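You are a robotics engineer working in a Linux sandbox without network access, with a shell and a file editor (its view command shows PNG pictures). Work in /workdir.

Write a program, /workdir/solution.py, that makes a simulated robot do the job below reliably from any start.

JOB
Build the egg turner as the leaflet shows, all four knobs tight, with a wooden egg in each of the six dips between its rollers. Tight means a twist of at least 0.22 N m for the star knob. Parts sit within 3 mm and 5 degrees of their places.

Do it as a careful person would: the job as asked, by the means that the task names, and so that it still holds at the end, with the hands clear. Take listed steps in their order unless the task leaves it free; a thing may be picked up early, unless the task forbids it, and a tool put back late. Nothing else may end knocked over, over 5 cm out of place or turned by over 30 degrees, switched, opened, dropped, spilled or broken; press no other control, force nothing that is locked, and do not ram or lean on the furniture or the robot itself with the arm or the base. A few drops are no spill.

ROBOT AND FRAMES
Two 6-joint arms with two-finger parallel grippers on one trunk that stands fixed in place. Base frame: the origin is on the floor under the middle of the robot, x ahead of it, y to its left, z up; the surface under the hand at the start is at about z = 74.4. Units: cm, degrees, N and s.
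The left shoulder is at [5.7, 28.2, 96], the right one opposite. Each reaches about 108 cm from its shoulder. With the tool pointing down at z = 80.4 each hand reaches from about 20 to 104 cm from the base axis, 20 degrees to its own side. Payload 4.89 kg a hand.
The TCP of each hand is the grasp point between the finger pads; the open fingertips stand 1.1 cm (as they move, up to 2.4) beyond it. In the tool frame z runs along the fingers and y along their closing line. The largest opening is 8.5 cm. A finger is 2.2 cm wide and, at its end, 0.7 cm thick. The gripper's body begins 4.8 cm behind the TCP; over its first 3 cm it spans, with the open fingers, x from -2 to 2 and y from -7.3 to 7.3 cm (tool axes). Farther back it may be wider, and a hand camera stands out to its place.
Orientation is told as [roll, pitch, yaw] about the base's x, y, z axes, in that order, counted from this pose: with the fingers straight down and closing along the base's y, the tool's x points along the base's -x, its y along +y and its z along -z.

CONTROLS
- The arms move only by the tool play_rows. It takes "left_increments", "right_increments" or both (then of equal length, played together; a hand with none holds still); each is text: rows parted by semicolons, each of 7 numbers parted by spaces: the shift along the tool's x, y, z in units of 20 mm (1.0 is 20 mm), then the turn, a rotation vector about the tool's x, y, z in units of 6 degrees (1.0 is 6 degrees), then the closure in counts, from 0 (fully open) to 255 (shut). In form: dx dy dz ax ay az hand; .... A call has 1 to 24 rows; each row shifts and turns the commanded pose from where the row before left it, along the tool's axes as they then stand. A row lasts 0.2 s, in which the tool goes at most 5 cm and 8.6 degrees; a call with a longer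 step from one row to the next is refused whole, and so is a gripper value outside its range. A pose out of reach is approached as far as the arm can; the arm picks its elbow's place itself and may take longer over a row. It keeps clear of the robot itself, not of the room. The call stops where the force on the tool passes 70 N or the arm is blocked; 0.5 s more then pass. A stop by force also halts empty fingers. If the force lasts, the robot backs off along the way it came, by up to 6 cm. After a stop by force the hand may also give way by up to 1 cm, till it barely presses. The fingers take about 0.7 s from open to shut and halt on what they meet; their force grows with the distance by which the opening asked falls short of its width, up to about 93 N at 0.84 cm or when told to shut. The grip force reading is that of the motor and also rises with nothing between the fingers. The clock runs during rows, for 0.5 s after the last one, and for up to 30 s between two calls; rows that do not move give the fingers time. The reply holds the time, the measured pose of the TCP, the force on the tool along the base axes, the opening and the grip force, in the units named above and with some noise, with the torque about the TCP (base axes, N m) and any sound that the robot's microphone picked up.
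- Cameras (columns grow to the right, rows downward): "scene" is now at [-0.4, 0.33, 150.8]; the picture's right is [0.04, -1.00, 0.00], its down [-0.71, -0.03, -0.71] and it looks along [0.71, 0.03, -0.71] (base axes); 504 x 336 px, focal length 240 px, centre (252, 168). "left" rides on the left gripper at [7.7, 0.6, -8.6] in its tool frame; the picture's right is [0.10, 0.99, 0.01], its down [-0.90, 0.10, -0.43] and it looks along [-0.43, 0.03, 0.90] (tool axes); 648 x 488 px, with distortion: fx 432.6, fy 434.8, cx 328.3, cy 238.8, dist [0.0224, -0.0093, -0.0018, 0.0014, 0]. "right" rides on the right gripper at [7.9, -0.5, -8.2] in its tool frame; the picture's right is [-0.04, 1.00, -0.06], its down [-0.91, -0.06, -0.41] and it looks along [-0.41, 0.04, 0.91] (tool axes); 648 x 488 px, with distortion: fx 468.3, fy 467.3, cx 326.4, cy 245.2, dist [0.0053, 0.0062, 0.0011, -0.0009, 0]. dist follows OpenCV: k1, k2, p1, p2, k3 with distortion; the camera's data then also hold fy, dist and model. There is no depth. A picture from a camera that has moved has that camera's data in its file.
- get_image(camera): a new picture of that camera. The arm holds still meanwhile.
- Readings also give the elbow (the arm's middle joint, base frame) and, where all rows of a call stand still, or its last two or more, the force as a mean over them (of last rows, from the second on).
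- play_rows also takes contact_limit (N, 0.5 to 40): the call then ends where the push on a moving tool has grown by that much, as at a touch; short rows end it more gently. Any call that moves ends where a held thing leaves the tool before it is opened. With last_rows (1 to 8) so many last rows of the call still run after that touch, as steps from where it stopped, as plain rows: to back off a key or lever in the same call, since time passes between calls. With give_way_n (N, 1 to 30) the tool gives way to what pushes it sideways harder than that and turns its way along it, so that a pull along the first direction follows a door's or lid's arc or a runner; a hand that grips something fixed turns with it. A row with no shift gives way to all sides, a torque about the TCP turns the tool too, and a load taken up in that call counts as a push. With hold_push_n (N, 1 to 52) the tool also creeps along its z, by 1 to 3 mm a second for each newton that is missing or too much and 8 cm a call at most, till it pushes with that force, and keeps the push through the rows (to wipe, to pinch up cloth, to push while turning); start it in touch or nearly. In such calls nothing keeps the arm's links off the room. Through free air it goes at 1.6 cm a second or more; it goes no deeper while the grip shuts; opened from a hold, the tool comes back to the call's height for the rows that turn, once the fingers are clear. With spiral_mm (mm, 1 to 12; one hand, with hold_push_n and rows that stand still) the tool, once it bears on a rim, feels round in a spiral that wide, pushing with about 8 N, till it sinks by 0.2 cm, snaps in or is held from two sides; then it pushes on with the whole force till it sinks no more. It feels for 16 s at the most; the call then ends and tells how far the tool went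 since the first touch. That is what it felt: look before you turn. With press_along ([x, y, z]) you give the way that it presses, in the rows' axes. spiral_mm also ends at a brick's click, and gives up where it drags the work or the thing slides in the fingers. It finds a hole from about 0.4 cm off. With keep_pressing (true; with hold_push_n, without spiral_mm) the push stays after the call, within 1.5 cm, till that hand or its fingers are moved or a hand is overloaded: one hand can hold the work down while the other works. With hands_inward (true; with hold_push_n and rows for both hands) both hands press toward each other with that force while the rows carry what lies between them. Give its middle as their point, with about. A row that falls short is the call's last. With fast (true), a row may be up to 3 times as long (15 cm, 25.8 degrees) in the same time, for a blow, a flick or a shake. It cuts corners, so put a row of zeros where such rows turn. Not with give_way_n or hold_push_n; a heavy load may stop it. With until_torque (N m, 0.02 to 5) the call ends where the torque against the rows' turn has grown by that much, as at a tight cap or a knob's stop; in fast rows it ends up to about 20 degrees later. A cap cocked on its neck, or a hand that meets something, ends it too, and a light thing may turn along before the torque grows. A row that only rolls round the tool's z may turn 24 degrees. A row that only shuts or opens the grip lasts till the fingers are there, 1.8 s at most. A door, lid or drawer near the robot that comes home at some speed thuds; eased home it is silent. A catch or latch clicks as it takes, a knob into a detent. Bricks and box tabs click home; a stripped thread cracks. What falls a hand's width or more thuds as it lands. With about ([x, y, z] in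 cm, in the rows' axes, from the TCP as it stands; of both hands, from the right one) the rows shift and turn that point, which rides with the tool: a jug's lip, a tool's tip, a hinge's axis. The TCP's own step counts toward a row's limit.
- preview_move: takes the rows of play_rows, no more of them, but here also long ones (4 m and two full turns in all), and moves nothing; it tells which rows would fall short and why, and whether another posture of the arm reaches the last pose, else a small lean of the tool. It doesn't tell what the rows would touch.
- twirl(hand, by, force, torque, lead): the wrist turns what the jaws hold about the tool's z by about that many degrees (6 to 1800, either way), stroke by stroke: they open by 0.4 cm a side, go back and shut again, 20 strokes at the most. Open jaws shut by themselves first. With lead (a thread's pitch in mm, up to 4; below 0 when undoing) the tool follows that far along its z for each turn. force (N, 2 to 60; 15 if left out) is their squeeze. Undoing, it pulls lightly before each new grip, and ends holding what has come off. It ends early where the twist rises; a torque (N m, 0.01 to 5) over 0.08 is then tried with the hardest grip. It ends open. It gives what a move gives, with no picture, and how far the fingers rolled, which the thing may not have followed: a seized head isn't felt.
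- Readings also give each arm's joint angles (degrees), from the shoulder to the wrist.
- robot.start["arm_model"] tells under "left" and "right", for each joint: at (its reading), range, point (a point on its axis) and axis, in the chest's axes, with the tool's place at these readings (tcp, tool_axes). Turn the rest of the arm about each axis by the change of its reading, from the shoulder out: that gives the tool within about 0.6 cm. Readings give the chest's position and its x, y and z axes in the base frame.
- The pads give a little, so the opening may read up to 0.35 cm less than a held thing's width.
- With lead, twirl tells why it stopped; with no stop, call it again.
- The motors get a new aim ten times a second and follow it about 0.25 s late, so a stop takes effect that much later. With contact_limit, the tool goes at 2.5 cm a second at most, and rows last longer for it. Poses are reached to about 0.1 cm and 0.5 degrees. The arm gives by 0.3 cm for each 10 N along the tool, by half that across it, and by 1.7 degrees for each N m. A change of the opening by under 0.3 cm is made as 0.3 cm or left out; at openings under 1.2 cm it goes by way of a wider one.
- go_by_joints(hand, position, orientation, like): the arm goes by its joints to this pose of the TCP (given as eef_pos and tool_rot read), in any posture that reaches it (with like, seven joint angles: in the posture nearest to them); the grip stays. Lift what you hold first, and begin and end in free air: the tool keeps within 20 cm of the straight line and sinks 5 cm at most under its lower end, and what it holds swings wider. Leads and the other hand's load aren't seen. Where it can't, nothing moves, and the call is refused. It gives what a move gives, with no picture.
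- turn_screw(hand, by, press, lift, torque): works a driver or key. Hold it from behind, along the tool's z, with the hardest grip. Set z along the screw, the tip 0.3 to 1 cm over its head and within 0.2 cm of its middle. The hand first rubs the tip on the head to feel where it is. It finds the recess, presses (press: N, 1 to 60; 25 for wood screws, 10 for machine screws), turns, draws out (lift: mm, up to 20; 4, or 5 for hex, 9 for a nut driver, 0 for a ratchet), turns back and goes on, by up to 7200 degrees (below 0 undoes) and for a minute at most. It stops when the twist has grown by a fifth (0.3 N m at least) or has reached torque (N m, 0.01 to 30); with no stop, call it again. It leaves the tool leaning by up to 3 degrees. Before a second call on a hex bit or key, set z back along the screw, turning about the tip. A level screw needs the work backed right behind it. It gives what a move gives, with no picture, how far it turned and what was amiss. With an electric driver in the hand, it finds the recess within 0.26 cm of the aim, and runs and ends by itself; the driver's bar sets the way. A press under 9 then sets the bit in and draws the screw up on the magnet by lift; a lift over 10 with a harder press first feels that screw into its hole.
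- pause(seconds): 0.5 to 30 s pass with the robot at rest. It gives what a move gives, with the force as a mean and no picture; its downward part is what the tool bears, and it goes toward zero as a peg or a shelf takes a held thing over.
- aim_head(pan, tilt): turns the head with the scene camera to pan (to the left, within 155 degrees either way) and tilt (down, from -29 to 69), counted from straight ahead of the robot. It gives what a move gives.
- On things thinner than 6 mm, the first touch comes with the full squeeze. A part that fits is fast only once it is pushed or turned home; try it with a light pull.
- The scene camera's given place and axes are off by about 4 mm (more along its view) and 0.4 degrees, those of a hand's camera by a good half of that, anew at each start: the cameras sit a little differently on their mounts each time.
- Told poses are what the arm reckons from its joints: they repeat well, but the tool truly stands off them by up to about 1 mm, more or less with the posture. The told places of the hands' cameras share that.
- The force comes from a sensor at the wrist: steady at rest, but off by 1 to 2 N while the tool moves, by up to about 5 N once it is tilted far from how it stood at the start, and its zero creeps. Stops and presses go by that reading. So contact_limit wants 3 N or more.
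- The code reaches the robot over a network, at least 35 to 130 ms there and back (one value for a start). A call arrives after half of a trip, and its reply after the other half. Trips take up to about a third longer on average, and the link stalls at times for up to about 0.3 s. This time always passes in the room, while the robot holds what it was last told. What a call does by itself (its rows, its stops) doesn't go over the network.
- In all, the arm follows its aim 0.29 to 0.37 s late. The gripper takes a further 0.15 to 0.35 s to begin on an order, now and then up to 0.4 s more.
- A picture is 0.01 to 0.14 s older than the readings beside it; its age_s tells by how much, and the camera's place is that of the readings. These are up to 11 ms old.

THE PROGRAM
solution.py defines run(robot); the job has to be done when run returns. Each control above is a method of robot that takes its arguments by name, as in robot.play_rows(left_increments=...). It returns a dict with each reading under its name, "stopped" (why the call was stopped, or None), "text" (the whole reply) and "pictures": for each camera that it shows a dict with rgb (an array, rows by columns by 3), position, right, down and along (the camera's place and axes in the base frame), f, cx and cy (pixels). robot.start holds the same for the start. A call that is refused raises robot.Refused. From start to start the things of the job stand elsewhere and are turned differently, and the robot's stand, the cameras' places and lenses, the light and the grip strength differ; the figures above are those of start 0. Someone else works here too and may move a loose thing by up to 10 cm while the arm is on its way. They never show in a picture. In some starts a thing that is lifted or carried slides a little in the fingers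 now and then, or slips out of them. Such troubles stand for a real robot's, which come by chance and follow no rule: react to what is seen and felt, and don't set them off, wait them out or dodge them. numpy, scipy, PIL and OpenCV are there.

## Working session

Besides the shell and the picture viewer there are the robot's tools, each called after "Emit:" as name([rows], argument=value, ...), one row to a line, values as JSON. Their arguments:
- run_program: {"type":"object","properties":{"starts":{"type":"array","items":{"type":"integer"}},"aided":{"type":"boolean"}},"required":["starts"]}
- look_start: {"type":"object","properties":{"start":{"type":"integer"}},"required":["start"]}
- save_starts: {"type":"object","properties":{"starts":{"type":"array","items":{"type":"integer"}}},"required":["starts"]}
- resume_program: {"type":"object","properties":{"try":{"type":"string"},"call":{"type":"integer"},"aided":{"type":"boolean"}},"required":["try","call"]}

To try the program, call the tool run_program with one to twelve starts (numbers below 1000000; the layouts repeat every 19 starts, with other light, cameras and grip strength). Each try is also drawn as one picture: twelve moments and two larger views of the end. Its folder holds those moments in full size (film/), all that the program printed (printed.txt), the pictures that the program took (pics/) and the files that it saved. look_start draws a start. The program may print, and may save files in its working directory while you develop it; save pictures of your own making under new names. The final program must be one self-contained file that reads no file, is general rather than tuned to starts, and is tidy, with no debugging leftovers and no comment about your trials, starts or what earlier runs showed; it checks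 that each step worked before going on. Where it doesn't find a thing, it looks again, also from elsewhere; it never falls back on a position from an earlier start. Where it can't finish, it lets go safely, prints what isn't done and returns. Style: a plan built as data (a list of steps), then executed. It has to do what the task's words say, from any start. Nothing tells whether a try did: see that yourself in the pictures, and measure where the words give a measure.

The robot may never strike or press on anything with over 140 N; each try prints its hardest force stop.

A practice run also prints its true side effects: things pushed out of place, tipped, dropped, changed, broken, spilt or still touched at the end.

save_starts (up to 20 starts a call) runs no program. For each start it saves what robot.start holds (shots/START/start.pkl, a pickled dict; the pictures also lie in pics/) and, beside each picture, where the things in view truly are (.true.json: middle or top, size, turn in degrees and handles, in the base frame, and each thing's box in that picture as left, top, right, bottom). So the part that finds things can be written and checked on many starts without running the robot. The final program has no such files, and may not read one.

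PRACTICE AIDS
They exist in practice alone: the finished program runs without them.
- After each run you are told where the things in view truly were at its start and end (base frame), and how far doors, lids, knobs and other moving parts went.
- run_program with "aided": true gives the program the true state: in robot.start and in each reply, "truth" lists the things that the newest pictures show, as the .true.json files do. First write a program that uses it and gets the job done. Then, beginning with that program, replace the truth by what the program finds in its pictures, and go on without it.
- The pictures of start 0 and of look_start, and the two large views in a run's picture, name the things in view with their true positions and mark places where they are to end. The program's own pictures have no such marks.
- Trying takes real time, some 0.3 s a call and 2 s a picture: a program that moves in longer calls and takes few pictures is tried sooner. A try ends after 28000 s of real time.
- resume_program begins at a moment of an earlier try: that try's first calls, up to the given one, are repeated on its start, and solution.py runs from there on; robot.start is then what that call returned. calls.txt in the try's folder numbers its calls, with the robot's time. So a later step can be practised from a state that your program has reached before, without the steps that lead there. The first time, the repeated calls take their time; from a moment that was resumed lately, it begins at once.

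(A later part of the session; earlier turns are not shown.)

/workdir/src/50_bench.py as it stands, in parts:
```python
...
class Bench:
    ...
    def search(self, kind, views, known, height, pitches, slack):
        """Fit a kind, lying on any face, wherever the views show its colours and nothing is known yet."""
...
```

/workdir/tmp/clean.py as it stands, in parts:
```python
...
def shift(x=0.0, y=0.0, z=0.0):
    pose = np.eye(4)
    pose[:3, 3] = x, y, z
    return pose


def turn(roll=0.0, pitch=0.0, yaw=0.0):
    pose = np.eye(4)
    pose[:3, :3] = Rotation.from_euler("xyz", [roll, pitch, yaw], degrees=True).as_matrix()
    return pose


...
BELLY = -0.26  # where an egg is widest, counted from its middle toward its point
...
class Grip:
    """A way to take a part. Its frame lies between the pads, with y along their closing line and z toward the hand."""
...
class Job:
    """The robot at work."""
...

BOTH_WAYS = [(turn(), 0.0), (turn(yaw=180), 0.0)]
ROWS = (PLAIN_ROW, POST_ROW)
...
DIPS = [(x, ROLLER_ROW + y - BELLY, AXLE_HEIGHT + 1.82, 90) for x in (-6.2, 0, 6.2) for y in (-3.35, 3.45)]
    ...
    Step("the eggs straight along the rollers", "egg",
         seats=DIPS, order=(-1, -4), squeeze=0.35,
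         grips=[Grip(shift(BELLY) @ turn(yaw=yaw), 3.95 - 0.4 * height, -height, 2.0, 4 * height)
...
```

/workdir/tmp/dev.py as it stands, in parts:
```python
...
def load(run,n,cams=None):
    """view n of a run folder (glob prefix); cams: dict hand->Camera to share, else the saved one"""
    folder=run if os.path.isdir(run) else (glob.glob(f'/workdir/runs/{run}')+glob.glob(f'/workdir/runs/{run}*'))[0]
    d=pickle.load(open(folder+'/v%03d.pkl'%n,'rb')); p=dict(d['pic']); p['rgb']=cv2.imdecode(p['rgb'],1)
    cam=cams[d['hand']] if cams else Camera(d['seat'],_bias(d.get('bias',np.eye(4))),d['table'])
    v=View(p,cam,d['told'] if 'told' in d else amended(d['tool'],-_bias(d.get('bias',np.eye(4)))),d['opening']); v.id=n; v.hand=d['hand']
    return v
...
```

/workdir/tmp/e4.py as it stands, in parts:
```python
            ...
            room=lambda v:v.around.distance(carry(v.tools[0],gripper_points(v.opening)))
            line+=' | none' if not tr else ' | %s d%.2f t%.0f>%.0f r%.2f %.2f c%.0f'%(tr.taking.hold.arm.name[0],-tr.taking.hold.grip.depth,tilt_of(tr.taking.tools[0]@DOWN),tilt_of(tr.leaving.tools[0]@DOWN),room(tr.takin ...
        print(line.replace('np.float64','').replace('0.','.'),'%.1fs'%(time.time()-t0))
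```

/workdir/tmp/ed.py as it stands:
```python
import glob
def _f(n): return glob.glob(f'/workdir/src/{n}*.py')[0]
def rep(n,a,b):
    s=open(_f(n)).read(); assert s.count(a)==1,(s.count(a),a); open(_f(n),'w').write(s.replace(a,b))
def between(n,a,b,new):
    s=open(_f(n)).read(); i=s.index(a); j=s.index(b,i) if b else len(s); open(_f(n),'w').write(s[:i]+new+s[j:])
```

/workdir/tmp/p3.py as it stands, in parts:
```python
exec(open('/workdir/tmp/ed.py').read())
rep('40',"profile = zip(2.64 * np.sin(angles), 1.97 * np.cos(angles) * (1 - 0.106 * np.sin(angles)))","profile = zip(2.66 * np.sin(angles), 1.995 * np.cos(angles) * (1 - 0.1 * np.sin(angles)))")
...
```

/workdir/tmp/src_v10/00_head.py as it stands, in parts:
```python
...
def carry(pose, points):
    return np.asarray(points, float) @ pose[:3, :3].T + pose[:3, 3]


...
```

Emit:
run_program(starts=[190,191,193,194,197,198,205,211], aided=true)

```text
start 190: the program ran to its end; ended at 825 s after 529 calls; force stops 0; side effects: none; picture: runs/044_start190/film.png
truly, at the start (base frame, cm): turner base board middle [85.4, 1.0, 78.0], turned -97.0 degrees; notched rail middle [83.2, 50.5, 76.1], turned -17.0 degrees; blue keeper strip middle [89.8, 33.1, 74.9], turned 1.0 degrees; notched rail middle [77.3, 38.6, 76.1], turned 16.0 degrees; blue keeper strip middle [83.9, 26.0, 74.9], turned -6.0 degrees; red push bar middle [85.2, 21.0, 76.0], turned -10.0 degrees; beech roller middle [80.7, -21.3, 77.1], turned -73.0 degrees; beech roller middle [82.6, -27.3, 77.1], turned -73.0 degrees; beech roller middle [84.4, -33.2, 77.1], turned -73.0 degrees; beech roller middle [86.2, -39.2, 77.1], turned -73.0 degrees; white wooden egg middle [64.5, 15.0, 76.9], turned 110.0 degrees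; white wooden egg middle [64.4, 9.1, 76.9], turned 89.0 degrees; white wooden egg middle [64.3, 3.1, 76.9], turned -66.0 degrees; white wooden egg middle [64.1, -3.0, 76.9], turned -96.0 degrees; white wooden egg middle [64.0, -9.0, 76.9], turned 109.0 degrees; white wooden egg middle [63.8, -15.0, 76.9], turned -88.0 degrees
truly, at the end (base frame, cm): turner base board middle [81.4, 1.5, 78.0], turned -97.0 degrees; notched rail middle [88.0, 0.7, 77.9], turned -97.0 degrees; blue keeper strip middle [89.8, 33.1, 74.9], turned 1.0 degrees; notched rail middle [72.0, 2.6, 77.9], turned -97.0 degrees; blue keeper strip middle [83.9, 26.0, 74.9], turned -6.0 degrees; red push bar middle [85.2, 21.0, 76.0], turned -10.0 degrees; beech roller middle [81.6, 4.5, 79.0], turned -97.0 degrees; beech roller middle [82.3, 10.6, 79.0], turned -97.0 degrees; beech roller middle [80.9, -1.4, 79.0], turned -97.0 degrees; beech roller middle [80.2, -7.5, 79.0], turned -97.0 degrees; white wooden egg middle [77.8, 8.0, 80.5], turned -99.0 degrees; white wooden egg middle [83.0, -4.7, 80.6], turned -98.0 degrees; white wooden egg middle [83.7, 1.3, 80.8], turned -96.0 degrees; white wooden egg middle [77.1, 2.0, 80.8], turned -96.0 degrees; white wooden egg middle [76.4, -3.9, 80.6], turned -97.0 degrees; white wooden egg middle [84.5, 7.2, 80.6], turned -97.0 degrees

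start 191: the program ran to its end; ended at 976 s after 626 calls; force stops 0; side effects: none; picture: runs/044_start191/film.png
truly, at the start (base frame, cm): turner base board middle [87.7, 3.0, 77.5], turned -97.0 degrees; notched rail middle [85.4, 61.1, 75.7], turned 9.0 degrees; blue keeper strip middle [88.9, 38.1, 74.5], turned -17.0 degrees; notched rail middle [80.5, 51.0, 75.7], turned 20.0 degrees; blue keeper strip middle [85.4, 32.0, 74.5], turned -21.0 degrees; red push bar middle [82.1, 25.6, 75.5], turned -16.0 degrees; beech roller middle [85.5, -18.2, 76.6], turned -96.0 degrees; beech roller middle [84.9, -24.2, 76.6], turned -96.0 degrees; beech roller middle [84.2, -30.2, 76.6], turned -96.0 degrees; beech roller middle [83.6, -36.2, 76.6], turned -96.0 degrees; white wooden egg middle [67.6, 21.5, 76.4], turned 87.0 degrees; white wooden egg middle [67.2, 15.7, 76.4], turned 63.0 degrees; white wooden egg middle [66.9, 9.8, 76.4], turned 87.0 degrees; white wooden egg middle [66.6, 3.9, 76.4], turned -93.0 degrees; white wooden egg middle [66.2, -1.9, 76.4], turned 67.0 degrees; white wooden egg middle [65.9, -7.8, 76.4], turned -70.0 degrees
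truly, at the end (base frame, cm): turner base board middle [83.8, 3.6, 77.5], turned -97.0 degrees; notched rail middle [90.4, 2.9, 77.4], turned -97.0 degrees; blue keeper strip middle [88.9, 38.1, 74.5], turned -17.0 degrees; notched rail middle [74.7, 4.7, 77.4], turned -97.0 degrees; blue keeper strip middle [85.4, 32.0, 74.5], turned -21.0 degrees; red push bar middle [82.1, 25.6, 75.5], turned -16.0 degrees; beech roller middle [82.6, -5.1, 78.4], turned -97.0 degrees; beech roller middle [83.3, 0.8, 78.4], turned -97.0 degrees; beech roller middle [84.0, 6.6, 78.4], turned -96.0 degrees; beech roller middle [84.6, 12.5, 78.4], turned -97.0 degrees; white wooden egg middle [80.3, 10.0, 80.0], turned -97.0 degrees; white wooden egg middle [79.7, 4.1, 80.2], turned -97.0 degrees; white wooden egg middle [79.0, -1.7, 80.1], turned -96.0 degrees; white wooden egg middle [86.1, 3.4, 80.1], turned -97.0 degrees; white wooden egg middle [85.3, -2.4, 80.1], turned -98.0 degrees; white wooden egg middle [86.7, 9.3, 80.1], turned -97.0 degrees

start 193: the program ran to its end; ended at 1017 s after 620 calls; force stops 0; side effects: none; picture: runs/044_start193/film.png
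truly, at the start (base frame, cm): turner base board middle [85.2, 6.9, 77.6], turned 97.0 degrees; notched rail middle [90.6, 48.6, 75.5], turned 174.0 degrees; blue keeper strip middle [84.1, 40.4, 74.2], turned 6.0 degrees; notched rail middle [83.8, 58.9, 75.5], turned 179.0 degrees; blue keeper strip middle [80.1, 35.8, 74.2], turned 7.0 degrees; red push bar middle [85.0, 27.3, 75.3], turned 5.0 degrees; beech roller middle [89.1, -17.9, 76.6], turned -102.0 degrees; beech roller middle [87.7, -24.7, 76.6], turned -102.0 degrees; beech roller middle [86.3, -31.4, 76.6], turned -102.0 degrees; beech roller middle [84.9, -38.2, 76.6], turned -102.0 degrees; white wooden egg middle [65.5, 26.2, 76.3], turned -64.0 degrees; white wooden egg middle [65.8, 19.4, 76.3], turned 86.0 degrees; white wooden egg middle [66.1, 12.7, 76.3], turned -96.0 degrees; white wooden egg middle [66.3, 6.1, 76.3], turned 107.0 degrees; white wooden egg middle [66.6, -0.6, 76.3], turned -84.0 degrees; white wooden egg middle [66.2, -7.4, 76.3], turned 112.0 degrees
truly, at the end (base frame, cm): turner base board middle [84.6, 7.0, 77.6], turned 98.0 degrees; notched rail middle [77.1, 6.0, 77.5], turned 98.0 degrees; blue keeper strip middle [84.1, 40.4, 74.2], turned 6.0 degrees; notched rail middle [94.9, 8.5, 77.5], turned 98.0 degrees; blue keeper strip middle [80.1, 35.8, 74.2], turned 7.0 degrees; red push bar middle [85.0, 27.3, 75.3], turned 5.0 degrees; beech roller middle [86.2, -3.0, 78.6], turned 98.0 degrees; beech roller middle [85.2, 3.8, 78.7], turned 98.0 degrees; beech roller middle [84.3, 10.5, 78.7], turned 98.0 degrees; beech roller middle [83.4, 17.1, 78.6], turned 98.0 degrees; white wooden egg middle [90.3, 1.1, 80.5], turned 97.0 degrees; white wooden egg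 middle [89.2, 7.7, 80.6], turned 98.0 degrees; white wooden egg middle [81.1, 13.4, 80.6], turned 98.0 degrees; white wooden egg middle [88.4, 14.4, 80.6], turned 97.0 degrees; white wooden egg middle [82.9, 0.1, 80.5], turned 98.0 degrees; white wooden egg middle [82.1, 6.8, 80.6], turned 98.0 degrees

start 194: the program ran to its end; ended at 822 s after 526 calls; force stops 0; side effects: none; picture: runs/044_start194/film.png
truly, at the start (base frame, cm): turner base board middle [86.7, 13.0, 77.5], turned -88.0 degrees; notched rail middle [80.4, 59.2, 75.6], turned -13.0 degrees; blue keeper strip middle [76.3, 45.1, 74.3], turned 8.0 degrees; notched rail middle [78.4, 49.6, 75.6], turned 10.0 degrees; blue keeper strip middle [74.5, 37.3, 74.3], turned 13.0 degrees; red push bar middle [83.4, 32.9, 75.3], turned 0.0 degrees; beech roller middle [89.9, -13.8, 76.5], turned -81.0 degrees; beech roller middle [90.9, -20.4, 76.5], turned -81.0 degrees; beech roller middle [92.0, -27.0, 76.5], turned -81.0 degrees; beech roller middle [93.0, -33.6, 76.5], turned -81.0 degrees; white wooden egg middle [66.4, 28.0, 76.3], turned -88.0 degrees; white wooden egg middle [66.8, 21.6, 76.3], turned 82.0 degrees; white wooden egg middle [67.2, 15.1, 76.3], turned 94.0 degrees; white wooden egg middle [67.6, 8.7, 76.3], turned 84.0 degrees; white wooden egg middle [67.2, 2.2, 76.3], turned 87.0 degrees; white wooden egg middle [68.4, -4.2, 76.3], turned 100.0 degrees
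truly, at the end (base frame, cm): turner base board middle [83.9, 13.2, 77.5], turned -87.0 degrees; notched rail middle [73.8, 12.6, 77.4], turned -87.0 degrees; blue keeper strip middle [76.3, 45.1, 74.3], turned 8.0 degrees; notched rail middle [91.1, 13.6, 77.4], turned -87.0 degrees; blue keeper strip middle [74.5, 37.3, 74.3], turned 13.0 degrees; red push bar middle [83.4, 32.9, 75.3], turned 0.0 degrees; beech roller middle [84.3, 3.4, 78.6], turned -87.0 degrees; beech roller middle [83.5, 16.3, 78.6], turned -87.0 degrees; beech roller middle [83.9, 9.9, 78.6], turned -87.0 degrees; beech roller middle [83.1, 22.9, 78.6], turned -87.0 degrees; white wooden egg middle [86.0, 19.7, 80.3], turned -87.0 degrees; white wooden egg middle [79.3, 12.9, 80.4], turned -87.0 degrees; white wooden egg middle [78.9, 19.4, 80.3], turned -88.0 degrees; white wooden egg middle [79.7, 6.4, 80.4], turned -86.0 degrees; white wooden egg middle [86.7, 6.8, 80.4], turned -86.0 degrees; white wooden egg middle [86.4, 13.3, 80.5], turned -89.0 degrees

start 197: the program ran to its end; ended at 860 s after 528 calls; force stops 0; side effects: none; picture: runs/044_start197/film.png
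truly, at the start (base frame, cm): turner base board middle [84.5, 3.0, 76.9], turned 87.0 degrees; notched rail middle [88.4, 52.5, 75.1], turned -39.0 degrees; blue keeper strip middle [77.0, 34.7, 73.9], turned 7.0 degrees; notched rail middle [79.2, 41.9, 75.1], turned -2.0 degrees; blue keeper strip middle [79.4, 28.3, 73.9], turned 6.0 degrees; red push bar middle [87.3, 24.0, 74.9], turned -2.0 degrees; beech roller middle [80.1, -20.3, 76.0], turned -84.0 degrees; beech roller middle [80.8, -26.3, 76.0], turned -84.0 degrees; beech roller middle [81.4, -32.4, 76.0], turned -84.0 degrees; beech roller middle [82.0, -38.4, 76.0], turned -84.0 degrees; white wooden egg middle [64.7, 20.1, 75.8], turned -92.0 degrees; white wooden egg middle [65.3, 14.2, 75.8], turned -101.0 degrees; white wooden egg middle [66.0, 8.3, 75.8], turned -77.0 degrees; white wooden egg middle [66.6, 2.5, 75.8], turned -61.0 degrees; white wooden egg middle [67.3, -3.4, 75.8], turned 109.0 degrees; white wooden egg middle [67.9, -9.2, 75.8], turned 96.0 degrees
truly, at the end (base frame, cm): turner base board middle [83.6, 3.2, 76.9], turned 88.0 degrees; notched rail middle [92.8, 2.8, 76.8], turned -92.0 degrees; blue keeper strip middle [77.0, 34.7, 73.9], turned 7.0 degrees; notched rail middle [77.0, 3.4, 76.8], turned -92.0 degrees; blue keeper strip middle [79.4, 28.3, 73.9], turned 6.0 degrees; red push bar middle [87.3, 24.0, 74.9], turned -2.0 degrees; beech roller middle [83.6, -5.7, 77.8], turned 88.0 degrees; beech roller middle [83.7, 0.2, 77.8], turned 88.0 degrees; beech roller middle [84.2, 12.1, 77.8], turned 88.0 degrees; beech roller middle [84.0, 6.1, 77.8], turned 88.0 degrees; white wooden egg middle [81.4, 3.2, 79.6], turned 87.0 degrees; white wooden egg middle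 [81.1, -2.7, 79.6], turned 86.0 degrees; white wooden egg middle [87.8, 2.9, 79.6], turned 87.0 degrees; white wooden egg middle [81.6, 9.2, 79.5], turned 88.0 degrees; white wooden egg middle [87.7, -2.9, 79.5], turned 86.0 degrees; white wooden egg middle [88.1, 8.9, 79.5], turned 86.0 degrees

start 198: the program ran to its end; ended at 780 s after 494 calls; force stops 0; side effects: none; picture: runs/044_start198/film.png
truly, at the start (base frame, cm): turner base board middle [84.7, 9.3, 77.9], turned -92.0 degrees; notched rail middle [82.2, 59.0, 75.9], turned 156.0 degrees; blue keeper strip middle [80.1, 40.2, 74.6], turned 9.0 degrees; notched rail middle [85.7, 48.7, 75.9], turned 172.0 degrees; blue keeper strip middle [81.3, 34.5, 74.6], turned 3.0 degrees; red push bar middle [79.7, 29.7, 75.7], turned 5.0 degrees; beech roller middle [85.7, -16.9, 76.9], turned -89.0 degrees; beech roller middle [85.8, -23.6, 76.9], turned -89.0 degrees; beech roller middle [85.9, -30.2, 76.9], turned -89.0 degrees; beech roller middle [86.0, -36.8, 76.9], turned -89.0 degrees; white wooden egg middle [63.4, -24.6, 76.1], turned 12.0 degrees; white wooden egg middle [66.4, 16.6, 76.7], turned 87.0 degrees; white wooden egg middle [66.1, 10.1, 76.7], turned 116.0 degrees; white wooden egg middle [65.8, 3.8, 76.7], turned 100.0 degrees; white wooden egg middle [65.4, -2.6, 76.7], turned -73.0 degrees; white wooden egg middle [65.1, -9.1, 76.7], turned 87.0 degrees
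truly, at the end (base frame, cm): turner base board middle [82.3, 9.5, 77.9], turned -92.0 degrees; notched rail middle [89.3, 9.2, 77.8], turned 88.0 degrees; blue keeper strip middle [80.1, 40.2, 74.6], turned 9.0 degrees; notched rail middle [72.1, 9.9, 77.8], turned 88.0 degrees; blue keeper strip middle [81.3, 34.5, 74.6], turned 3.0 degrees; red push bar middle [79.7, 29.7, 75.7], turned 5.0 degrees; beech roller middle [81.6, -0.2, 78.9], turned -92.0 degrees; beech roller middle [81.9, 6.2, 78.9], turned -92.0 degrees; beech roller middle [82.2, 12.7, 78.9], turned -92.0 degrees; beech roller middle [82.5, 19.2, 78.9], turned -92.0 degrees; white wooden egg middle [85.0, 15.8, 80.7], turned -94.0 degrees; white wooden egg middle [77.4, 3.2, 80.8], turned -93.0 degrees; white wooden egg middle [77.9, 16.1, 80.7], turned -94.0 degrees; white wooden egg middle [77.6, 9.6, 80.9], turned -91.0 degrees; white wooden egg middle [84.6, 9.4, 80.7], turned -92.0 degrees; white wooden egg middle [84.4, 2.9, 80.8], turned -90.0 degrees

start 205: the program ran to its end; ended at 1413 s after 896 calls; force stops 0; side effects: none; picture: runs/044_start205/film.png
truly, at the start (base frame, cm): turner base board middle [94.1, 5.1, 77.4], turned -85.0 degrees; notched rail middle [93.1, 48.2, 75.6], turned -16.0 degrees; blue keeper strip middle [79.4, 41.6, 74.3], turned -13.0 degrees; notched rail middle [82.8, 58.3, 75.6], turned 175.0 degrees; blue keeper strip middle [89.4, 33.2, 74.3], turned -9.0 degrees; red push bar middle [90.4, 24.5, 75.4], turned 1.0 degrees; beech roller middle [93.6, -20.2, 76.5], turned -86.0 degrees; beech roller middle [94.0, -26.4, 76.5], turned -86.0 degrees; beech roller middle [94.4, -32.5, 76.5], turned -86.0 degrees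; beech roller middle [94.8, -38.7, 76.5], turned -86.0 degrees; white wooden egg middle [70.7, 24.2, 76.3], turned 120.0 degrees; white wooden egg middle [71.9, 18.4, 76.3], turned 96.0 degrees; white wooden egg middle [73.2, 12.5, 76.3], turned 82.0 degrees; white wooden egg middle [74.5, 6.7, 76.3], turned 102.0 degrees; white wooden egg middle [75.8, 0.9, 76.3], turned 82.0 degrees; white wooden egg middle [71.9, -27.0, 75.7], turned -30.0 degrees
truly, at the end (base frame, cm): turner base board middle [91.4, 5.0, 77.4], turned -84.0 degrees; notched rail middle [97.9, 5.6, 77.3], turned -85.0 degrees; blue keeper strip middle [79.4, 41.6, 74.3], turned -13.0 degrees; notched rail middle [82.0, 4.1, 77.3], turned 96.0 degrees; blue keeper strip middle [89.4, 33.2, 74.3], turned -9.0 degrees; red push bar middle [90.4, 24.5, 75.4], turned 1.0 degrees; beech roller middle [92.2, -4.0, 78.3], turned -84.0 degrees; beech roller middle [91.6, 2.1, 78.3], turned -84.0 degrees; beech roller middle [91.0, 8.0, 78.3], turned -84.0 degrees; beech roller middle [90.4, 14.0, 78.3], turned -84.0 degrees; white wooden egg middle [93.1, 11.2, 80.0], turned -84.0 degrees; white wooden egg middle [86.4, 10.6, 79.9], turned -87.0 degrees; white wooden egg middle [87.8, -1.4, 79.9], turned -84.0 degrees; white wooden egg middle [87.0, 4.6, 80.0], turned -85.0 degrees; white wooden egg middle [94.1, -0.7, 79.8], turned -84.0 degrees; white wooden egg middle [93.9, 5.3, 80.1], turned -85.0 degrees

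start 211: the program ran to its end; ended at 933 s after 582 calls; force stops 0; side effects: none; picture: runs/044_start211/film.png
truly, at the start (base frame, cm): turner base board middle [86.2, 7.9, 77.9], turned 97.0 degrees; notched rail middle [78.5, 57.3, 75.9], turned -2.0 degrees; blue keeper strip middle [86.7, 42.5, 74.6], turned 7.0 degrees; notched rail middle [77.8, 47.0, 75.9], turned 9.0 degrees; blue keeper strip middle [76.5, 34.7, 74.6], turned 5.0 degrees; red push bar middle [84.0, 29.3, 75.7], turned 8.0 degrees; beech roller middle [89.9, -17.9, 76.9], turned -74.0 degrees; beech roller middle [91.7, -24.4, 76.9], turned -75.0 degrees; beech roller middle [93.5, -30.8, 76.9], turned -74.0 degrees; beech roller middle [95.3, -37.3, 76.9], turned -74.0 degrees; white wooden egg middle [68.5, -18.2, 76.0], turned -77.0 degrees; white wooden egg middle [67.9, 15.9, 76.6], turned -100.0 degrees; white wooden egg middle [67.4, 9.3, 76.6], turned -74.0 degrees; white wooden egg middle [67.4, 2.9, 76.6], turned 91.0 degrees; white wooden egg middle [67.5, -3.6, 76.6], turned 91.0 degrees; white wooden egg middle [67.6, -10.1, 76.6], turned -66.0 degrees
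truly, at the end (base frame, cm): turner base board middle [85.5, 8.0, 77.9], turned 98.0 degrees; notched rail middle [95.6, 9.4, 77.8], turned -82.0 degrees; blue keeper strip middle [86.7, 42.5, 74.6], turned 7.0 degrees; notched rail middle [78.2, 7.0, 77.8], turned -82.0 degrees; blue keeper strip middle [76.5, 34.7, 74.6], turned 5.0 degrees; red push bar middle [84.0, 29.3, 75.7], turned 8.0 degrees; beech roller middle [84.4, 17.8, 78.9], turned 98.0 degrees; beech roller middle [85.3, 11.2, 78.9], turned 98.0 degrees; beech roller middle [86.1, 4.9, 78.9], turned 98.0 degrees; beech roller middle [86.9, -1.7, 78.9], turned 98.0 degrees; white wooden egg middle [89.3, 15.1, 80.7], turned 97.0 degrees; white wooden egg middle [82.3, 14.1, 80.7], turned 97.0 degrees; white wooden egg middle [90.8, 2.1, 80.8], turned 98.0 degrees; white wooden egg middle [90.2, 8.6, 80.8], turned 96.0 degrees; white wooden egg middle [83.9, 1.3, 80.7], turned 98.0 degrees; white wooden egg middle [83.1, 7.7, 80.9], turned 96.0 degrees
```

```bash
cd /workdir && cat > tmp/e5.py <<'EOF'
import glob,re,sys,pickle,numpy as np
exec(open('/workdir/src/00_head.py').read())
for f in sorted(glob.glob('runs/%s_*'%sys.argv[1])):
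    L=open(f+'/printed.txt').read().split('\n'); out={}; sup=None
    for l in L:
        m=re.search(r'seat egg .* (?:True|False) (\S+) \d+ <(\S+) ',l)
        if m: sup=float(m[1]); x=float(m[2])
        m=re.search(r'v(\d+) skew \[(\S+) (\S+)\] <.*?\| \S+ (\S+) (\S+)>',l)
        if m:
            d=pickle.load(open(f+'/v%03d.pkl'%int(m[1]),'rb')); s=d['state']; seat=(float(m[2]),float(m[3])); p=carry(s['board'],np.array([*seat,6.5])*s['scale'])
            t=min((q for q in d['truth'] if 'wooden egg' in q['name']),key=lambda q:np.linalg.norm(q['centre']-p),default=None)
            out.setdefault(seat,[]).append('%+.0f/%+.0f%s%s'%(float(m[4]),float(m[5]),'T%d'%t['tilt'] if t else '','(s%.2f)'%sup if sup<.9 else ''))
        if out and ('Setback' in l or 'OFF' in l): out[seat].append('!'+l[:40])
    print(f[-3:],' | '.join(' '.join(v) for v in out.values()))
EOF
python3 tmp/e5.py 044; grep -h -E "Setback|Not done|CRASH" runs/044*/printed.txt | sort | uniq -c
```

```text
190 -7/-0T8 -5/+1T8 -3/-1T9 | +2/-2T33 | -3/+0T3 | -2/+0T3 | -5/-0T6 -1/-1T7 | -1/-0T3
191 +3/+4T3 -6/+0T5 -0/-0T2 | +2/-3T2 -1/-1T2 | -6/-1T4 -3/-0T2 | -3/-0T3 | +1/-2T30 | +9/+4T10 -3/+1T6
193 -0/-0T4 | -3/-0T5 | -3/+1T5 | +1/-0T3 | +8/+1T7 -5/-0T6 +1/+0T1 | +4/+1T4 -4/-1T5 -1/+0T4
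194 -4/-2T4 -2/-0T3 | +8/-5T10 -2/-1T5 | -1/-2T5 | -3/-0T3 | -2/+1T2 | -1/+1T3
197 +3/-1T25 | -3/-0T6 | -3/+2T13 +9/-3T16 +1/-1T11 | -2/+1T4 | +2/-2T1 | -1/-2T8
198 +0/-1T28 | +3/-1T28 | -5/+0T3 +1/+0T2 | -2/+1T15 | +0/+2T2 | -1/-1T26
205 +0/+0T1 | +5/-1T5 !Setback: the egg could not be gripped. +9/-2T9 !Setback: the egg could not be gripped. +12/-4T12 +16/-3T16(s0.88) !Setback: the egg could not be gripped. +17/-3T16 | -8/-1T8 -9/-2T10 -9/-1T10 -9/-1T10 -9/-0T10 | +8/-1T7 +12/-2T11 +12/-2T11 +11/-1T11 !Setback: the egg could not be gripped. +12/-1T11 | +16/+2T16 +13/+2T13 +13/+1T13(s0.88) +13/+1T13 +13/+1T13(s0.72) | +2/+0T1
211 -4/+0T6 -1/-1T4 | +8/-3T8 +4/-0T3 +2/-0T1 | +1/-2T31 | -1/-3T30 | +11/-5T19 -1/-0T15 | +4/+0T3 +3/+0T3
      4 Setback: the egg could not be gripped.
```

```bash
cd /workdir && awk '/CHECKPOINT straighten/{on=1} on' runs/044_start205/printed.txt | grep -E "skew|width|missed|seat egg" | awk '/seat egg/{l=$0; next} {if($3=="skew")print l; print}' | cut -c1-150 | head -75
```

```text
c433 v88    seat egg [-6.20 2.31] True 0.97 107 <0.10 -0.02 -0.09 | 0.06 0.27 0.41>
c433 v88 skew [-6.20 2.31] <0.10 -0.02 -0.09 | 0.00 0.27 0.41> [left <-0.54 0.00 2.76 | 0.00 -6.00 0.00> -0.50 3.79]
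c442 v91    seat egg [-6.20 -4.49] True 0.97 96 <0.10 -0.02 -0.04 | -0.06 4.57 -1.44>
c442 v91 skew [-6.20 -4.49] <0.10 -0.02 -0.04 | -0.00 4.57 -1.44> [left <-0.52 0.00 2.61 | 0.00 -6.00 0.00> -0.35 2.87]
c446 v91 width 3.27 3.67
c447 v91 missed <0.09 -0.01 -0.20 | -0.20 -0.11 0.13>
c495 v105    seat egg [-6.20 -4.49] True 0.98 91 <0.01 -0.01 -0.11 | -0.55 9.46 -2.50>
c495 v105 skew [-6.20 -4.49] <0.01 -0.01 -0.11 | 0.00 9.46 -2.50> [left <-0.52 0.00 2.61 | 0.00 -6.00 0.00> -0.35 3.21]
c499 v105 width 3.27 3.67
c500 v105 missed <-0.08 0.02 0.00 | 0.09 -0.20 0.22>
c548 v119    seat egg [-6.20 -4.49] True 0.94 88 <-0.04 -0.01 -0.11 | -0.93 12.20 -3.81>
c548 v119 skew [-6.20 -4.49] <-0.04 -0.01 -0.11 | 0.00 12.20 -3.81> [left <-0.52 0.00 2.61 | 0.00 -6.00 0.00> -0.35 3.48]
c552 v119 width 3.57 3.67
c565 v122    seat egg [-6.20 -4.49] True 0.88 81 <-0.11 0.02 -0.08 | -0.87 16.12 -3.14>
c565 v122 skew [-6.20 -4.49] <-0.11 0.02 -0.08 | 0.00 16.12 -3.14> [left <-0.83 0.00 2.72 | 0.00 -12.00 0.00> -0.50 3.63]
c569 v122 width 3.21 3.61
c570 v122 missed <0.05 -0.02 -0.02 | 0.09 0.14 0.07>
c618 v136    seat egg [-6.20 -4.49] True 0.90 81 <-0.11 0.00 -0.08 | -0.91 16.55 -3.24>
c618 v136 skew [-6.20 -4.49] <-0.11 0.00 -0.08 | -0.00 16.55 -3.24> [left <-0.83 0.00 2.72 | 0.00 -12.00 0.00> -0.50 3.64]
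c627 v139    seat egg [0 2.31] True 0.98 111 <0.29 -0.06 0.05 | 0.10 -7.99 -1.40>
c627 v139 skew [0 2.31] <0.29 -0.06 0.05 | -0.00 -7.99 -1.40> [left <-0.86 0.00 2.87 | 0.00 -12.00 0.00> -0.65 5.04]
c631 v139 width 3.21 3.56
c644 v142    seat egg [0 2.31] True 0.98 115 <0.35 -0.07 -0.00 | 0.13 -9.13 -1.67>
c644 v142 skew [0 2.31] <0.35 -0.07 -0.00 | -0.00 -9.13 -1.67> [left <-0.86 0.00 2.87 | 0.00 -12.00 0.00> -0.65 5.37]
c648 v142 width 3.24 3.56
c661 v145    seat egg [0 2.31] True 0.97 116 <0.36 -0.06 -0.02 | 0.08 -9.10 -1.02>
c661 v145 skew [0 2.31] <0.36 -0.06 -0.02 | -0.00 -9.10 -1.02> [left <-0.86 0.00 2.87 | 0.00 -12.00 0.00> -0.65 5.42]
c665 v145 width 3.21 3.56
c678 v148    seat egg [0 2.31] True 0.98 115 <0.34 -0.07 -0.02 | 0.04 -8.88 -0.56>
c678 v148 skew [0 2.31] <0.34 -0.07 -0.02 | 0.00 -8.88 -0.56> [left <-0.86 0.00 2.87 | 0.00 -12.00 0.00> -0.65 5.46]
c682 v148 width 3.21 3.56
c695 v151    seat egg [0 2.31] True 0.98 116 <0.35 -0.07 -0.01 | 0.04 -9.27 -0.50>
c695 v151 skew [0 2.31] <0.35 -0.07 -0.01 | 0.00 -9.27 -0.50> [left <-0.86 0.00 2.87 | 0.00 -12.00 0.00> -0.65 5.43]
c704 v154    seat egg [0 -4.49] True 0.97 89 <0.03 -0.07 -0.07 | -0.11 7.55 -0.54>
c704 v154 skew [0 -4.49] <0.03 -0.07 -0.07 | 0.00 7.55 -0.54> [left <-0.52 0.00 2.61 | 0.00 -6.00 0.00> -0.35 3.17]
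c708 v154 width 3.39 3.67
c721 v157    seat egg [0 -4.49] True 0.98 84 <-0.00 -0.05 -0.12 | -0.53 11.59 -2.22>
c721 v157 skew [0 -4.49] <-0.00 -0.05 -0.12 | 0.00 11.59 -2.22> [left <-0.83 0.00 2.72 | 0.00 -12.00 0.00> -0.50 3.75]
c725 v157 width 3.33 3.61
c738 v160    seat egg [0 -4.49] True 0.98 84 <-0.01 -0.06 -0.11 | -0.37 11.50 -1.54>
c738 v160 skew [0 -4.49] <-0.01 -0.06 -0.11 | 0.00 11.50 -1.54> [left <-0.83 0.00 2.72 | 0.00 -12.00 0.00> -0.50 3.74]
c742 v160 width 3.27 3.61
c755 v163    seat egg [0 -4.49] True 0.97 86 <-0.03 -0.05 -0.12 | -0.19 11.12 -0.81>
c755 v163 skew [0 -4.49] <-0.03 -0.05 -0.12 | -0.00 11.12 -0.81> [left <-0.83 0.00 2.72 | 0.00 -12.00 0.00> -0.50 3.75]
c759 v163 width 3.24 3.61
c760 v163 missed <-0.01 0.00 0.01 | 0.20 -0.06 -0.07>
c808 v177    seat egg [0 -4.49] True 0.98 86 <-0.05 -0.04 -0.11 | -0.19 11.54 -0.81>
c808 v177 skew [0 -4.49] <-0.05 -0.04 -0.11 | -0.00 11.54 -0.81> [left <-0.83 0.00 2.72 | 0.00 -12.00 0.00> -0.50 3.73]
c818 v180    seat egg [6.20 2.31] True 0.95 79 <-0.02 -0.13 -0.09 | 0.61 15.52 2.23>
c818 v180 skew [6.20 2.31] <-0.02 -0.13 -0.09 | -0.00 15.52 2.23> [right <-1.72 0.00 2.54 | 0.00 -30.00 0.00> -0.65 7.31]
c822 v180 width 3.27 3.56
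c835 v183    seat egg [6.20 2.31] True 0.90 82 <-0.04 -0.10 -0.12 | 0.43 13.30 1.71>
c835 v183 skew [6.20 2.31] <-0.04 -0.10 -0.12 | 0.00 13.30 1.71> [right <-1.72 0.00 2.54 | 0.00 -30.00 0.00> -0.65 7.77]
c839 v183 width 3.24 3.56
c852 v186    seat egg [6.20 2.31] True 0.88 84 <-0.07 -0.05 -0.11 | 0.33 13.00 1.31>
c852 v186 skew [6.20 2.31] <-0.07 -0.05 -0.11 | 0.00 13.00 1.31> [right <-1.72 0.00 2.54 | 0.00 -30.00 0.00> -0.65 7.62]
c856 v186 width 3.24 3.56
c869 v189    seat egg [6.20 2.31] True 0.91 84 <-0.03 -0.06 -0.12 | 0.34 12.92 1.37>
c869 v189 skew [6.20 2.31] <-0.03 -0.06 -0.12 | -0.00 12.92 1.37> [right <-1.72 0.00 2.54 | 0.00 -30.00 0.00> -0.65 7.79]
c873 v189 width 3.24 3.56
c886 v192    seat egg [6.20 2.31] True 0.72 84 <-0.08 -0.03 -0.08 | 0.35 13.26 1.39>
c886 v192 skew [6.20 2.31] <-0.08 -0.03 -0.08 | -0.00 13.26 1.39> [right <-1.72 0.00 2.54 | 0.00 -30.00 0.00> -0.65 7.35]
c895 v195    seat egg [6.20 -4.49] True 0.98 102 <0.15 -0.03 -0.11 | 0.08 1.95 0.49>
c895 v195 skew [6.20 -4.49] <0.15 -0.03 -0.11 | -0.00 1.95 0.49> [right <-0.52 0.00 2.61 | 0.00 -6.00 0.00> -0.35 3.56]
```

```bash
cd /workdir && for s in 205 211; do for c in $(awk '/CHECKPOINT straighten/{on=1} on&&/ width /{print $1}' runs/044_start$s/printed.txt | sed -n '1p;6p;13p'); do grep -B1 -A3 "^$c " runs/044_start$s/log.txt | cut -c1-200; echo; done; done
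```

```text
c445 687.0 play_ l 8 conta=6 [86.22 10.58 82.72] [-0.20 -1.30 4.10] F [-0.30 -0.10 -0.20] T [0.02 -0.07 0.03] w 4.44 0.4 
c446 689.1 play_ l 1 [86.20 10.50 82.93] [0.10 -1.60 4.00] F [-1.16 0.30 3.90] T [-0.11 -0.06 0.01] w 3.27 4.5 
c447 690.8 play_ l 1 [86.20 10.50 82.95] [0.10 -1.50 4.00] F [-0.32 0.71 0.03] T [-0.10 -0.08 0.03] w 4.44 0.0 
c448 692.1 play_ l 3 [86.21 10.52 85.22] [0.10 -1.50 4.00] F [0.10 0.40 -0.60] T [-0.04 0.00 0.02] w 4.44 0.1 
c449 693.4 play_ l 1 [86.21 10.52 85.21] [0.10 -1.50 4.00] F [-0.08 0.40 -0.75] T [-0.03 -0.07 0.01] w 5.19 0.0 

c647 1014.2 play_ l 8 conta=6 [92.61 5.13 82.80] [-0.20 -21.20 3.90] F [0.10 0.60 0.20] T [-0.05 0.01 0.02] w 4.23 0.0 
c648 1015.5 play_ l 1 [92.61 5.10 82.89] [-0.20 -21.20 3.90] F [-0.11 0.60 -0.05] T [-0.04 -0.07 0.02] w 3.24 0.1 
c649 1018.2 play_ l 10 conta=15 [93.00 5.20 83.04] [-0.30 -12.00 5.40] F [0.50 0.80 -0.20] T [-0.06 0.03 0.01] w 3.24 0.1 
c650 1019.5 play_ l 1 [93.01 5.20 83.05] [-0.30 -12.00 5.50] F [0.17 0.72 -0.36] T [-0.05 0.00 0.01] w 4.23 0.1 
c651 1020.9 play_ l 4 [92.98 5.19 87.00] [-0.30 -12.00 5.50] F [0.30 0.30 -0.90] T [0.00 -0.02 0.01] w 4.23 0.1 

c821 1292.7 play_ r 8 conta=6 [93.15 -0.99 82.99] [0.30 -14.40 7.60] F [0.70 -0.10 -0.30] T [0.00 0.07 0.03] w 4.29 0.1 
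c822 1294.0 play_ r 1 [93.14 -0.98 83.01] [0.30 -14.40 7.60] F [0.73 -0.04 0.23] T [0.01 0.12 0.04] w 3.27 3.5 
c823 1297.3 play_ r 13 conta=15 [92.53 -1.03 82.82] [0.10 -30.10 5.40] F [0.50 0.80 1.80] T [-0.08 0.09 -0.03] w 3.21 2.0 
c824 1298.6 play_ r 1 [92.52 -1.00 82.71] [0.10 -30.10 5.40] F [1.50 0.57 -0.17] T [-0.05 0.13 -0.01] w 4.2 0.1 
c825 1300.0 play_ r 4 [92.54 -1.00 86.71] [0.10 -30.10 5.40] F [1.80 0.00 -1.10] T [-0.01 0.12 0.01] w 4.2 0.1 

c454 731.4 play_ l 8 conta=6 [89.67 15.09 83.22] [-0.20 3.90 7.80] F [0.40 0.50 1.90] T [-0.05 0.02 0.02] w 4.72 0.0 
c455 732.5 play_ l 1 [89.67 15.08 83.23] [-0.20 3.80 7.80] F [0.21 0.31 1.66] T [-0.11 -0.01 0.02] w 4.0 20.9 
c456 734.8 play_ l 8 conta=15 [89.54 15.02 83.29] [0.10 0.00 7.40] F [0.40 1.00 0.30] T [-0.14 0.05 0.00] w 4.0 20.9 
c457 736.1 play_ l 1 [89.54 15.02 83.30] [0.00 0.00 7.40] F [0.42 0.91 0.70] T [-0.15 0.06 0.00] w 4.68 0.1 
c458 737.6 play_ l 4 [89.54 15.03 87.34] [0.00 0.00 7.40] F [0.40 1.50 0.50] T [-0.20 0.05 0.00] w 4.68 0.1 
```

```bash
cd /workdir && cat > tmp/e6.py <<'EOF'
import glob,re,sys,pickle,numpy as np
for f in sorted(glob.glob('runs/%s_*'%sys.argv[1])):
    sc=pickle.load(open(sorted(glob.glob(f+'/v*.pkl'))[-1],'rb'))['state']['scale']
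    LOG={l.split()[0]:l for l in open(f+'/log.txt')}; on=False; out=[]; h=None
    def row(c):
        m=re.search(r'\[(.*?)\] \[(.*?)\] F \[(.*?)\] T \[.*?\] w (\S+) (\S+)',LOG['c%d'%c]); return float(m[1].split()[2]),float(m[2].split()[1]),float(m[3].split()[2]),float(m[4]),float(m[5])
    for l in open(f+'/printed.txt'):
        if 'CHECKPOINT mount egg' in l: on=True; h=-.85
        m=re.search(r'skew .*> (-0\.\d+) \S+\]',l)
        if m: h=-float(m[1])
        if on and ' width ' in l:
            c=int(l.split()[0][1:]); a,b,d=row(c-1),row(c),row(c+1)
            if h>0 or not out: out.append('h%.2f t%.0f w%+.2f f%.0f>%.0f dz%+.2f Fz%+.0f'%(h,a[1],b[3]-4.01*sc,b[4],d[4],b[0]-a[0],b[2]-a[2]))
    print(f[-3:],'%.3f'%sc,' | '.join(out[:12]).replace('0.','.'))
EOF
python3 tmp/e6.py 044
```

```text
190 0.972 h-.85 t0 w-.19 f22>22 dz+.00 Fz+0 | h.35 t-7 w-.51 f9>3 dz+.15 Fz+2 | h.35 t-5 w-.35 f17>12 dz+.11 Fz+2 | h.20 t1 w-.39 f48>7 dz+.18 Fz+1
191 0.945 h-.85 t0 w-.14 f33>32 dz-.01 Fz+0 | h.35 t-4 w-.31 f23>22 dz-.01 Fz+0 | h.35 t-6 w-.22 f23>22 dz-.01 Fz+0 | h.35 t2 w-.22 f21>21 dz+.00 Fz+0 | h.35 t-6 w-.19 f24>24 dz+.00 Fz-0 | h.35 t3 w-.34 f22>21 dz+.00 Fz-0
193 1.084 h-.85 t5 w-.18 f20>20 dz+.02 Fz-0 | h.65 t-20 w-.43 f18>17 dz-.01 Fz+0 | h.50 t-13 w-.40 f16>16 dz+.00 Fz+0 | h.20 t2 w-.18 f17>17 dz+.04 Fz+0 | h.20 t4 w-.23 f16>17 dz+.02 Fz+0
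194 1.041 h-.85 t-3 w-.17 f29>29 dz+.01 Fz-0 | h.35 t-4 w-.28 f16>12 dz+.02 Fz+0 | h.35 t2 w-.34 f12>13 dz+.02 Fz+0
197 0.951 h-.85 t5 w-.14 f17>17 dz+.03 Fz-0 | h.20 t-2 w-.20 f21>21 dz+.01 Fz-0 | h.35 t-9 w-.29 f16>16 dz+.01 Fz+0
198 1.035 h-.85 t-3 w-.15 f31>30 dz+.00 Fz+0 | h.20 t-5 w-.15 f31>31 dz+.00 Fz+0
205 0.964 h-.85 t-19 w-.14 f35>35 dz+.01 Fz+0 | h.35 t-1 w-.59 f4>0 dz+.21 Fz+4 | h.35 t4 w-.59 f8>0 dz+.24 Fz+2 | h.35 t6 w-.29 f8>1 dz-.01 Fz+5 | h.50 t4 w-.65 f1>0 dz+.01 Fz+1 | h.65 t-20 w-.65 f0>0 dz+.00 Fz-0 | h.65 t-21 w-.62 f0>0 dz+.09 Fz-0 | h.65 t-21 w-.65 f1>0 dz+.02 Fz+0 | h.65 t-21 w-.65 f1>0 dz+.04 Fz+0 | h.35 t2 w-.47 f14>1 dz+.11 Fz+3 | h.50 t-0 w-.53 f1>1 dz+.07 Fz+1 | h.50 t-1 w-.59 f2>1 dz+.00 Fz+0
211 1.048 h-.85 t1 w-.15 f17>22 dz-.01 Fz-0 | h.35 t4 w-.20 f21>21 dz+.01 Fz-0 | h.35 t-8 w-.36 f17>17 dz-.01 Fz+0 | h.35 t-4 w-.24 f18>17 dz-.01 Fz-0 | h.65 t-23 w-.43 f17>17 dz+.04 Fz+0 | h.35 t-4 w-.20 f17>17 dz-.04 Fz-0
```

```bash
cd /workdir && cat > tmp/p4.py <<'EOF'
exec(open('/workdir/tmp/ed.py').read())
between('80','         seats=DIPS, order=(-1, -4), squeeze=0.35,',']\n\n\ndef run','''         seats=DIPS, order=(-1, -4), squeeze=0.35, grips=fingertip_grips({0.0: 0, 0.1: 1.2, 0.2: 3.2}),
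         finish=Job.straighten),
''')
rep('80','''BOTH_WAYS = ''','''def fingertip_grips(costs):
    """Grips on an egg in its dip, where the rollers keep the fingertips from passing its belly."""
    return [Grip(shift(BELLY) @ turn(0, pitch, yaw) @ shift(x), 3.88, -height, 0.0, cost, leans=(0,))
            for height, cost in costs.items() for x in (-0.65, -0.3, 0, 0.3, 0.65)
            for pitch in range(-36, 37, 6) for yaw in (0, 180)]


BOTH_WAYS = ''')
EOF
python3 tmp/p4.py && ./fin.py tmp/clean.py | grep -v "unused self"; sed -i "s/' | %s d%.2f t/' | x%+.1f d%.1f t/; s/(tr.taking.hold.arm.name\[0\],/((inv(tr.taking.hold.grip.frame)@shift(BELLY))[0,3],/" tmp/e4.py; python3 tmp/e4.py | cut -c1-14,40-
```

```text
1942 lines
205 [94. -1. 8)] | x-.7 d.0 t38>18 r-.06 .09 c9 | x-.7 d.0 t26>18 r-.02 .09 c7 | x-.7 d.0 t16>24 r.03 .05 c6 | x-.7 d.0 t16>36 r.03 -.04 c8 0.2s
205 [93.  5. 8)] | x-.6 d.0 t32>12 r-.04 .11 c7 | x-.6 d.0 t20>12 r-.00 .11 c6 | x-.7 d.0 t16>24 r-.00 .02 c7 | x-.7 d.0 t10>30 r.06 -.02 c7 0.2s
205 [93. 11. 8)] | x-.7 d.0 t26>6 r.01 .17 c5 | x-.7 d.0 t14>6 r.05 .17 c4 | x-.6 d.0 t4>12 r.10 .12 c4 | x-.7 d.0 t4>24 r.11 .03 c5 0.2s
193 [91.  1. 87)] | x-.7 d.0 t16>36 r.13 .09 c6 | x-.7 d.0 t16>24 r.13 .17 c5 | x-.6 d.0 t20>12 r.13 .25 c4 | x-.6 d.0 t32>12 r.11 .25 c5 0.5s
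193 [9.  7. 81)] | x-.7 d.0 t4>24 r.22 .17 c4 | x-.6 d.0 t4>12 r.21 .25 c3 | x-.6 d.0 t14>6 r.18 .29 c3 | x-.6 d.0 t26>6 r.15 .29 c4 0.2s
193 [89. 14. 8)] | x-.7 d.0 t4>24 r.24 .19 c3 | x-.6 d.0 t4>12 r.24 .27 c2 | x-.6 d.0 t14>6 r.20 .31 c2 | x-.6 d.0 t26>6 r.17 .31 c3 0.2s
192 [92. -1. 80)] | x-.7 d.0 t16>36 r.12 .06 c6 | x-.7 d.0 t16>24 r.11 .14 c5 | x-.6 d.0 t20>12 r.11 .22 c4 | x-.6 d.0 t32>12 r.08 .22 c5 0.2s
192 [91.  5. 85)] | x-.7 d.0 t10>30 r.14 .07 c5 | x-.7 d.0 t10>18 r.13 .15 c4 | x-.6 d.0 t20>12 r.09 .20 c4 | x-.6 d.0 t32>12 r.05 .20 c5 0.3s
192 [89. 11. 8)] | x-.7 d.0 t4>24 r.18 .12 c4 | x-.6 d.0 t4>12 r.17 .20 c3 | x-.6 d.0 t14>6 r.13 .25 c3 | x-.6 d.0 t26>6 r.10 .25 c4 0.3s
190 [85.  8. 8)] | x-.7 d.0 t26>6 r.06 .17 c5 | x-.7 d.0 t14>6 r.10 .17 c4 | x-.6 d.0 t4>12 r.14 .13 c4 | x-.7 d.0 t4>24 r.15 .03 c5 0.4s
190 [84.  2. 8)] | x-.7 d.0 t26>6 r.03 .18 c5 | x-.7 d.0 t14>6 r.08 .18 c4 | x-.6 d.0 t4>12 r.12 .13 c4 | x-.7 d.0 t4>24 r.14 .04 c5 0.4s
190 [83. -4. 8)] | x-.7 d.0 t26>6 r.04 .20 c5 | x-.7 d.0 t14>6 r.08 .20 c4 | x-.6 d.0 t4>12 r.13 .15 c4 | x-.7 d.0 t4>24 r.14 .06 c5 0.5s
```

```bash
cd /workdir && sed -i 's/fingertip_grips({0.0: 0, 0.1: 1.2, 0.2: 3.2})/fingertip_grips({0.08: 0, 0.18: 2.0})/' src/80_plan.py && grep -n "fingertip_grips" src/80_plan.py && python3 tmp/e4.py | cut -c1-14,40- | head -3 && ./mk.py 'PLAN[2:5]=[]'
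```

```text
37:def fingertip_grips(costs):
86:         seats=DIPS, order=(-1, -4), squeeze=0.35, grips=fingertip_grips({0.08: 0, 0.18: 2.0}),
205 [94. -1. 8)] | x-.7 d.1 t38>18 r-.01 .16 c7 | x-.7 d.1 t26>18 r.04 .16 c6 | x-.7 d.1 t16>24 r.10 .11 c5 | x-.7 d.1 t16>36 r.10 .02 c7 0.1s
205 [93.  5. 8)] | x-.6 d.1 t32>12 r.01 .19 c6 | x-.6 d.1 t20>12 r.06 .19 c5 | x-.7 d.1 t16>24 r.07 .08 c6 | x-.7 d.1 t10>30 r.13 .04 c6 0.1s
205 [93. 11. 8)] | x-.7 d.1 t26>6 r.07 .24 c4 | x-.7 d.1 t14>6 r.12 .24 c4 | x-.6 d.1 t4>12 r.18 .19 c3 | x-.7 d.1 t4>24 r.19 .09 c4 0.2s
```

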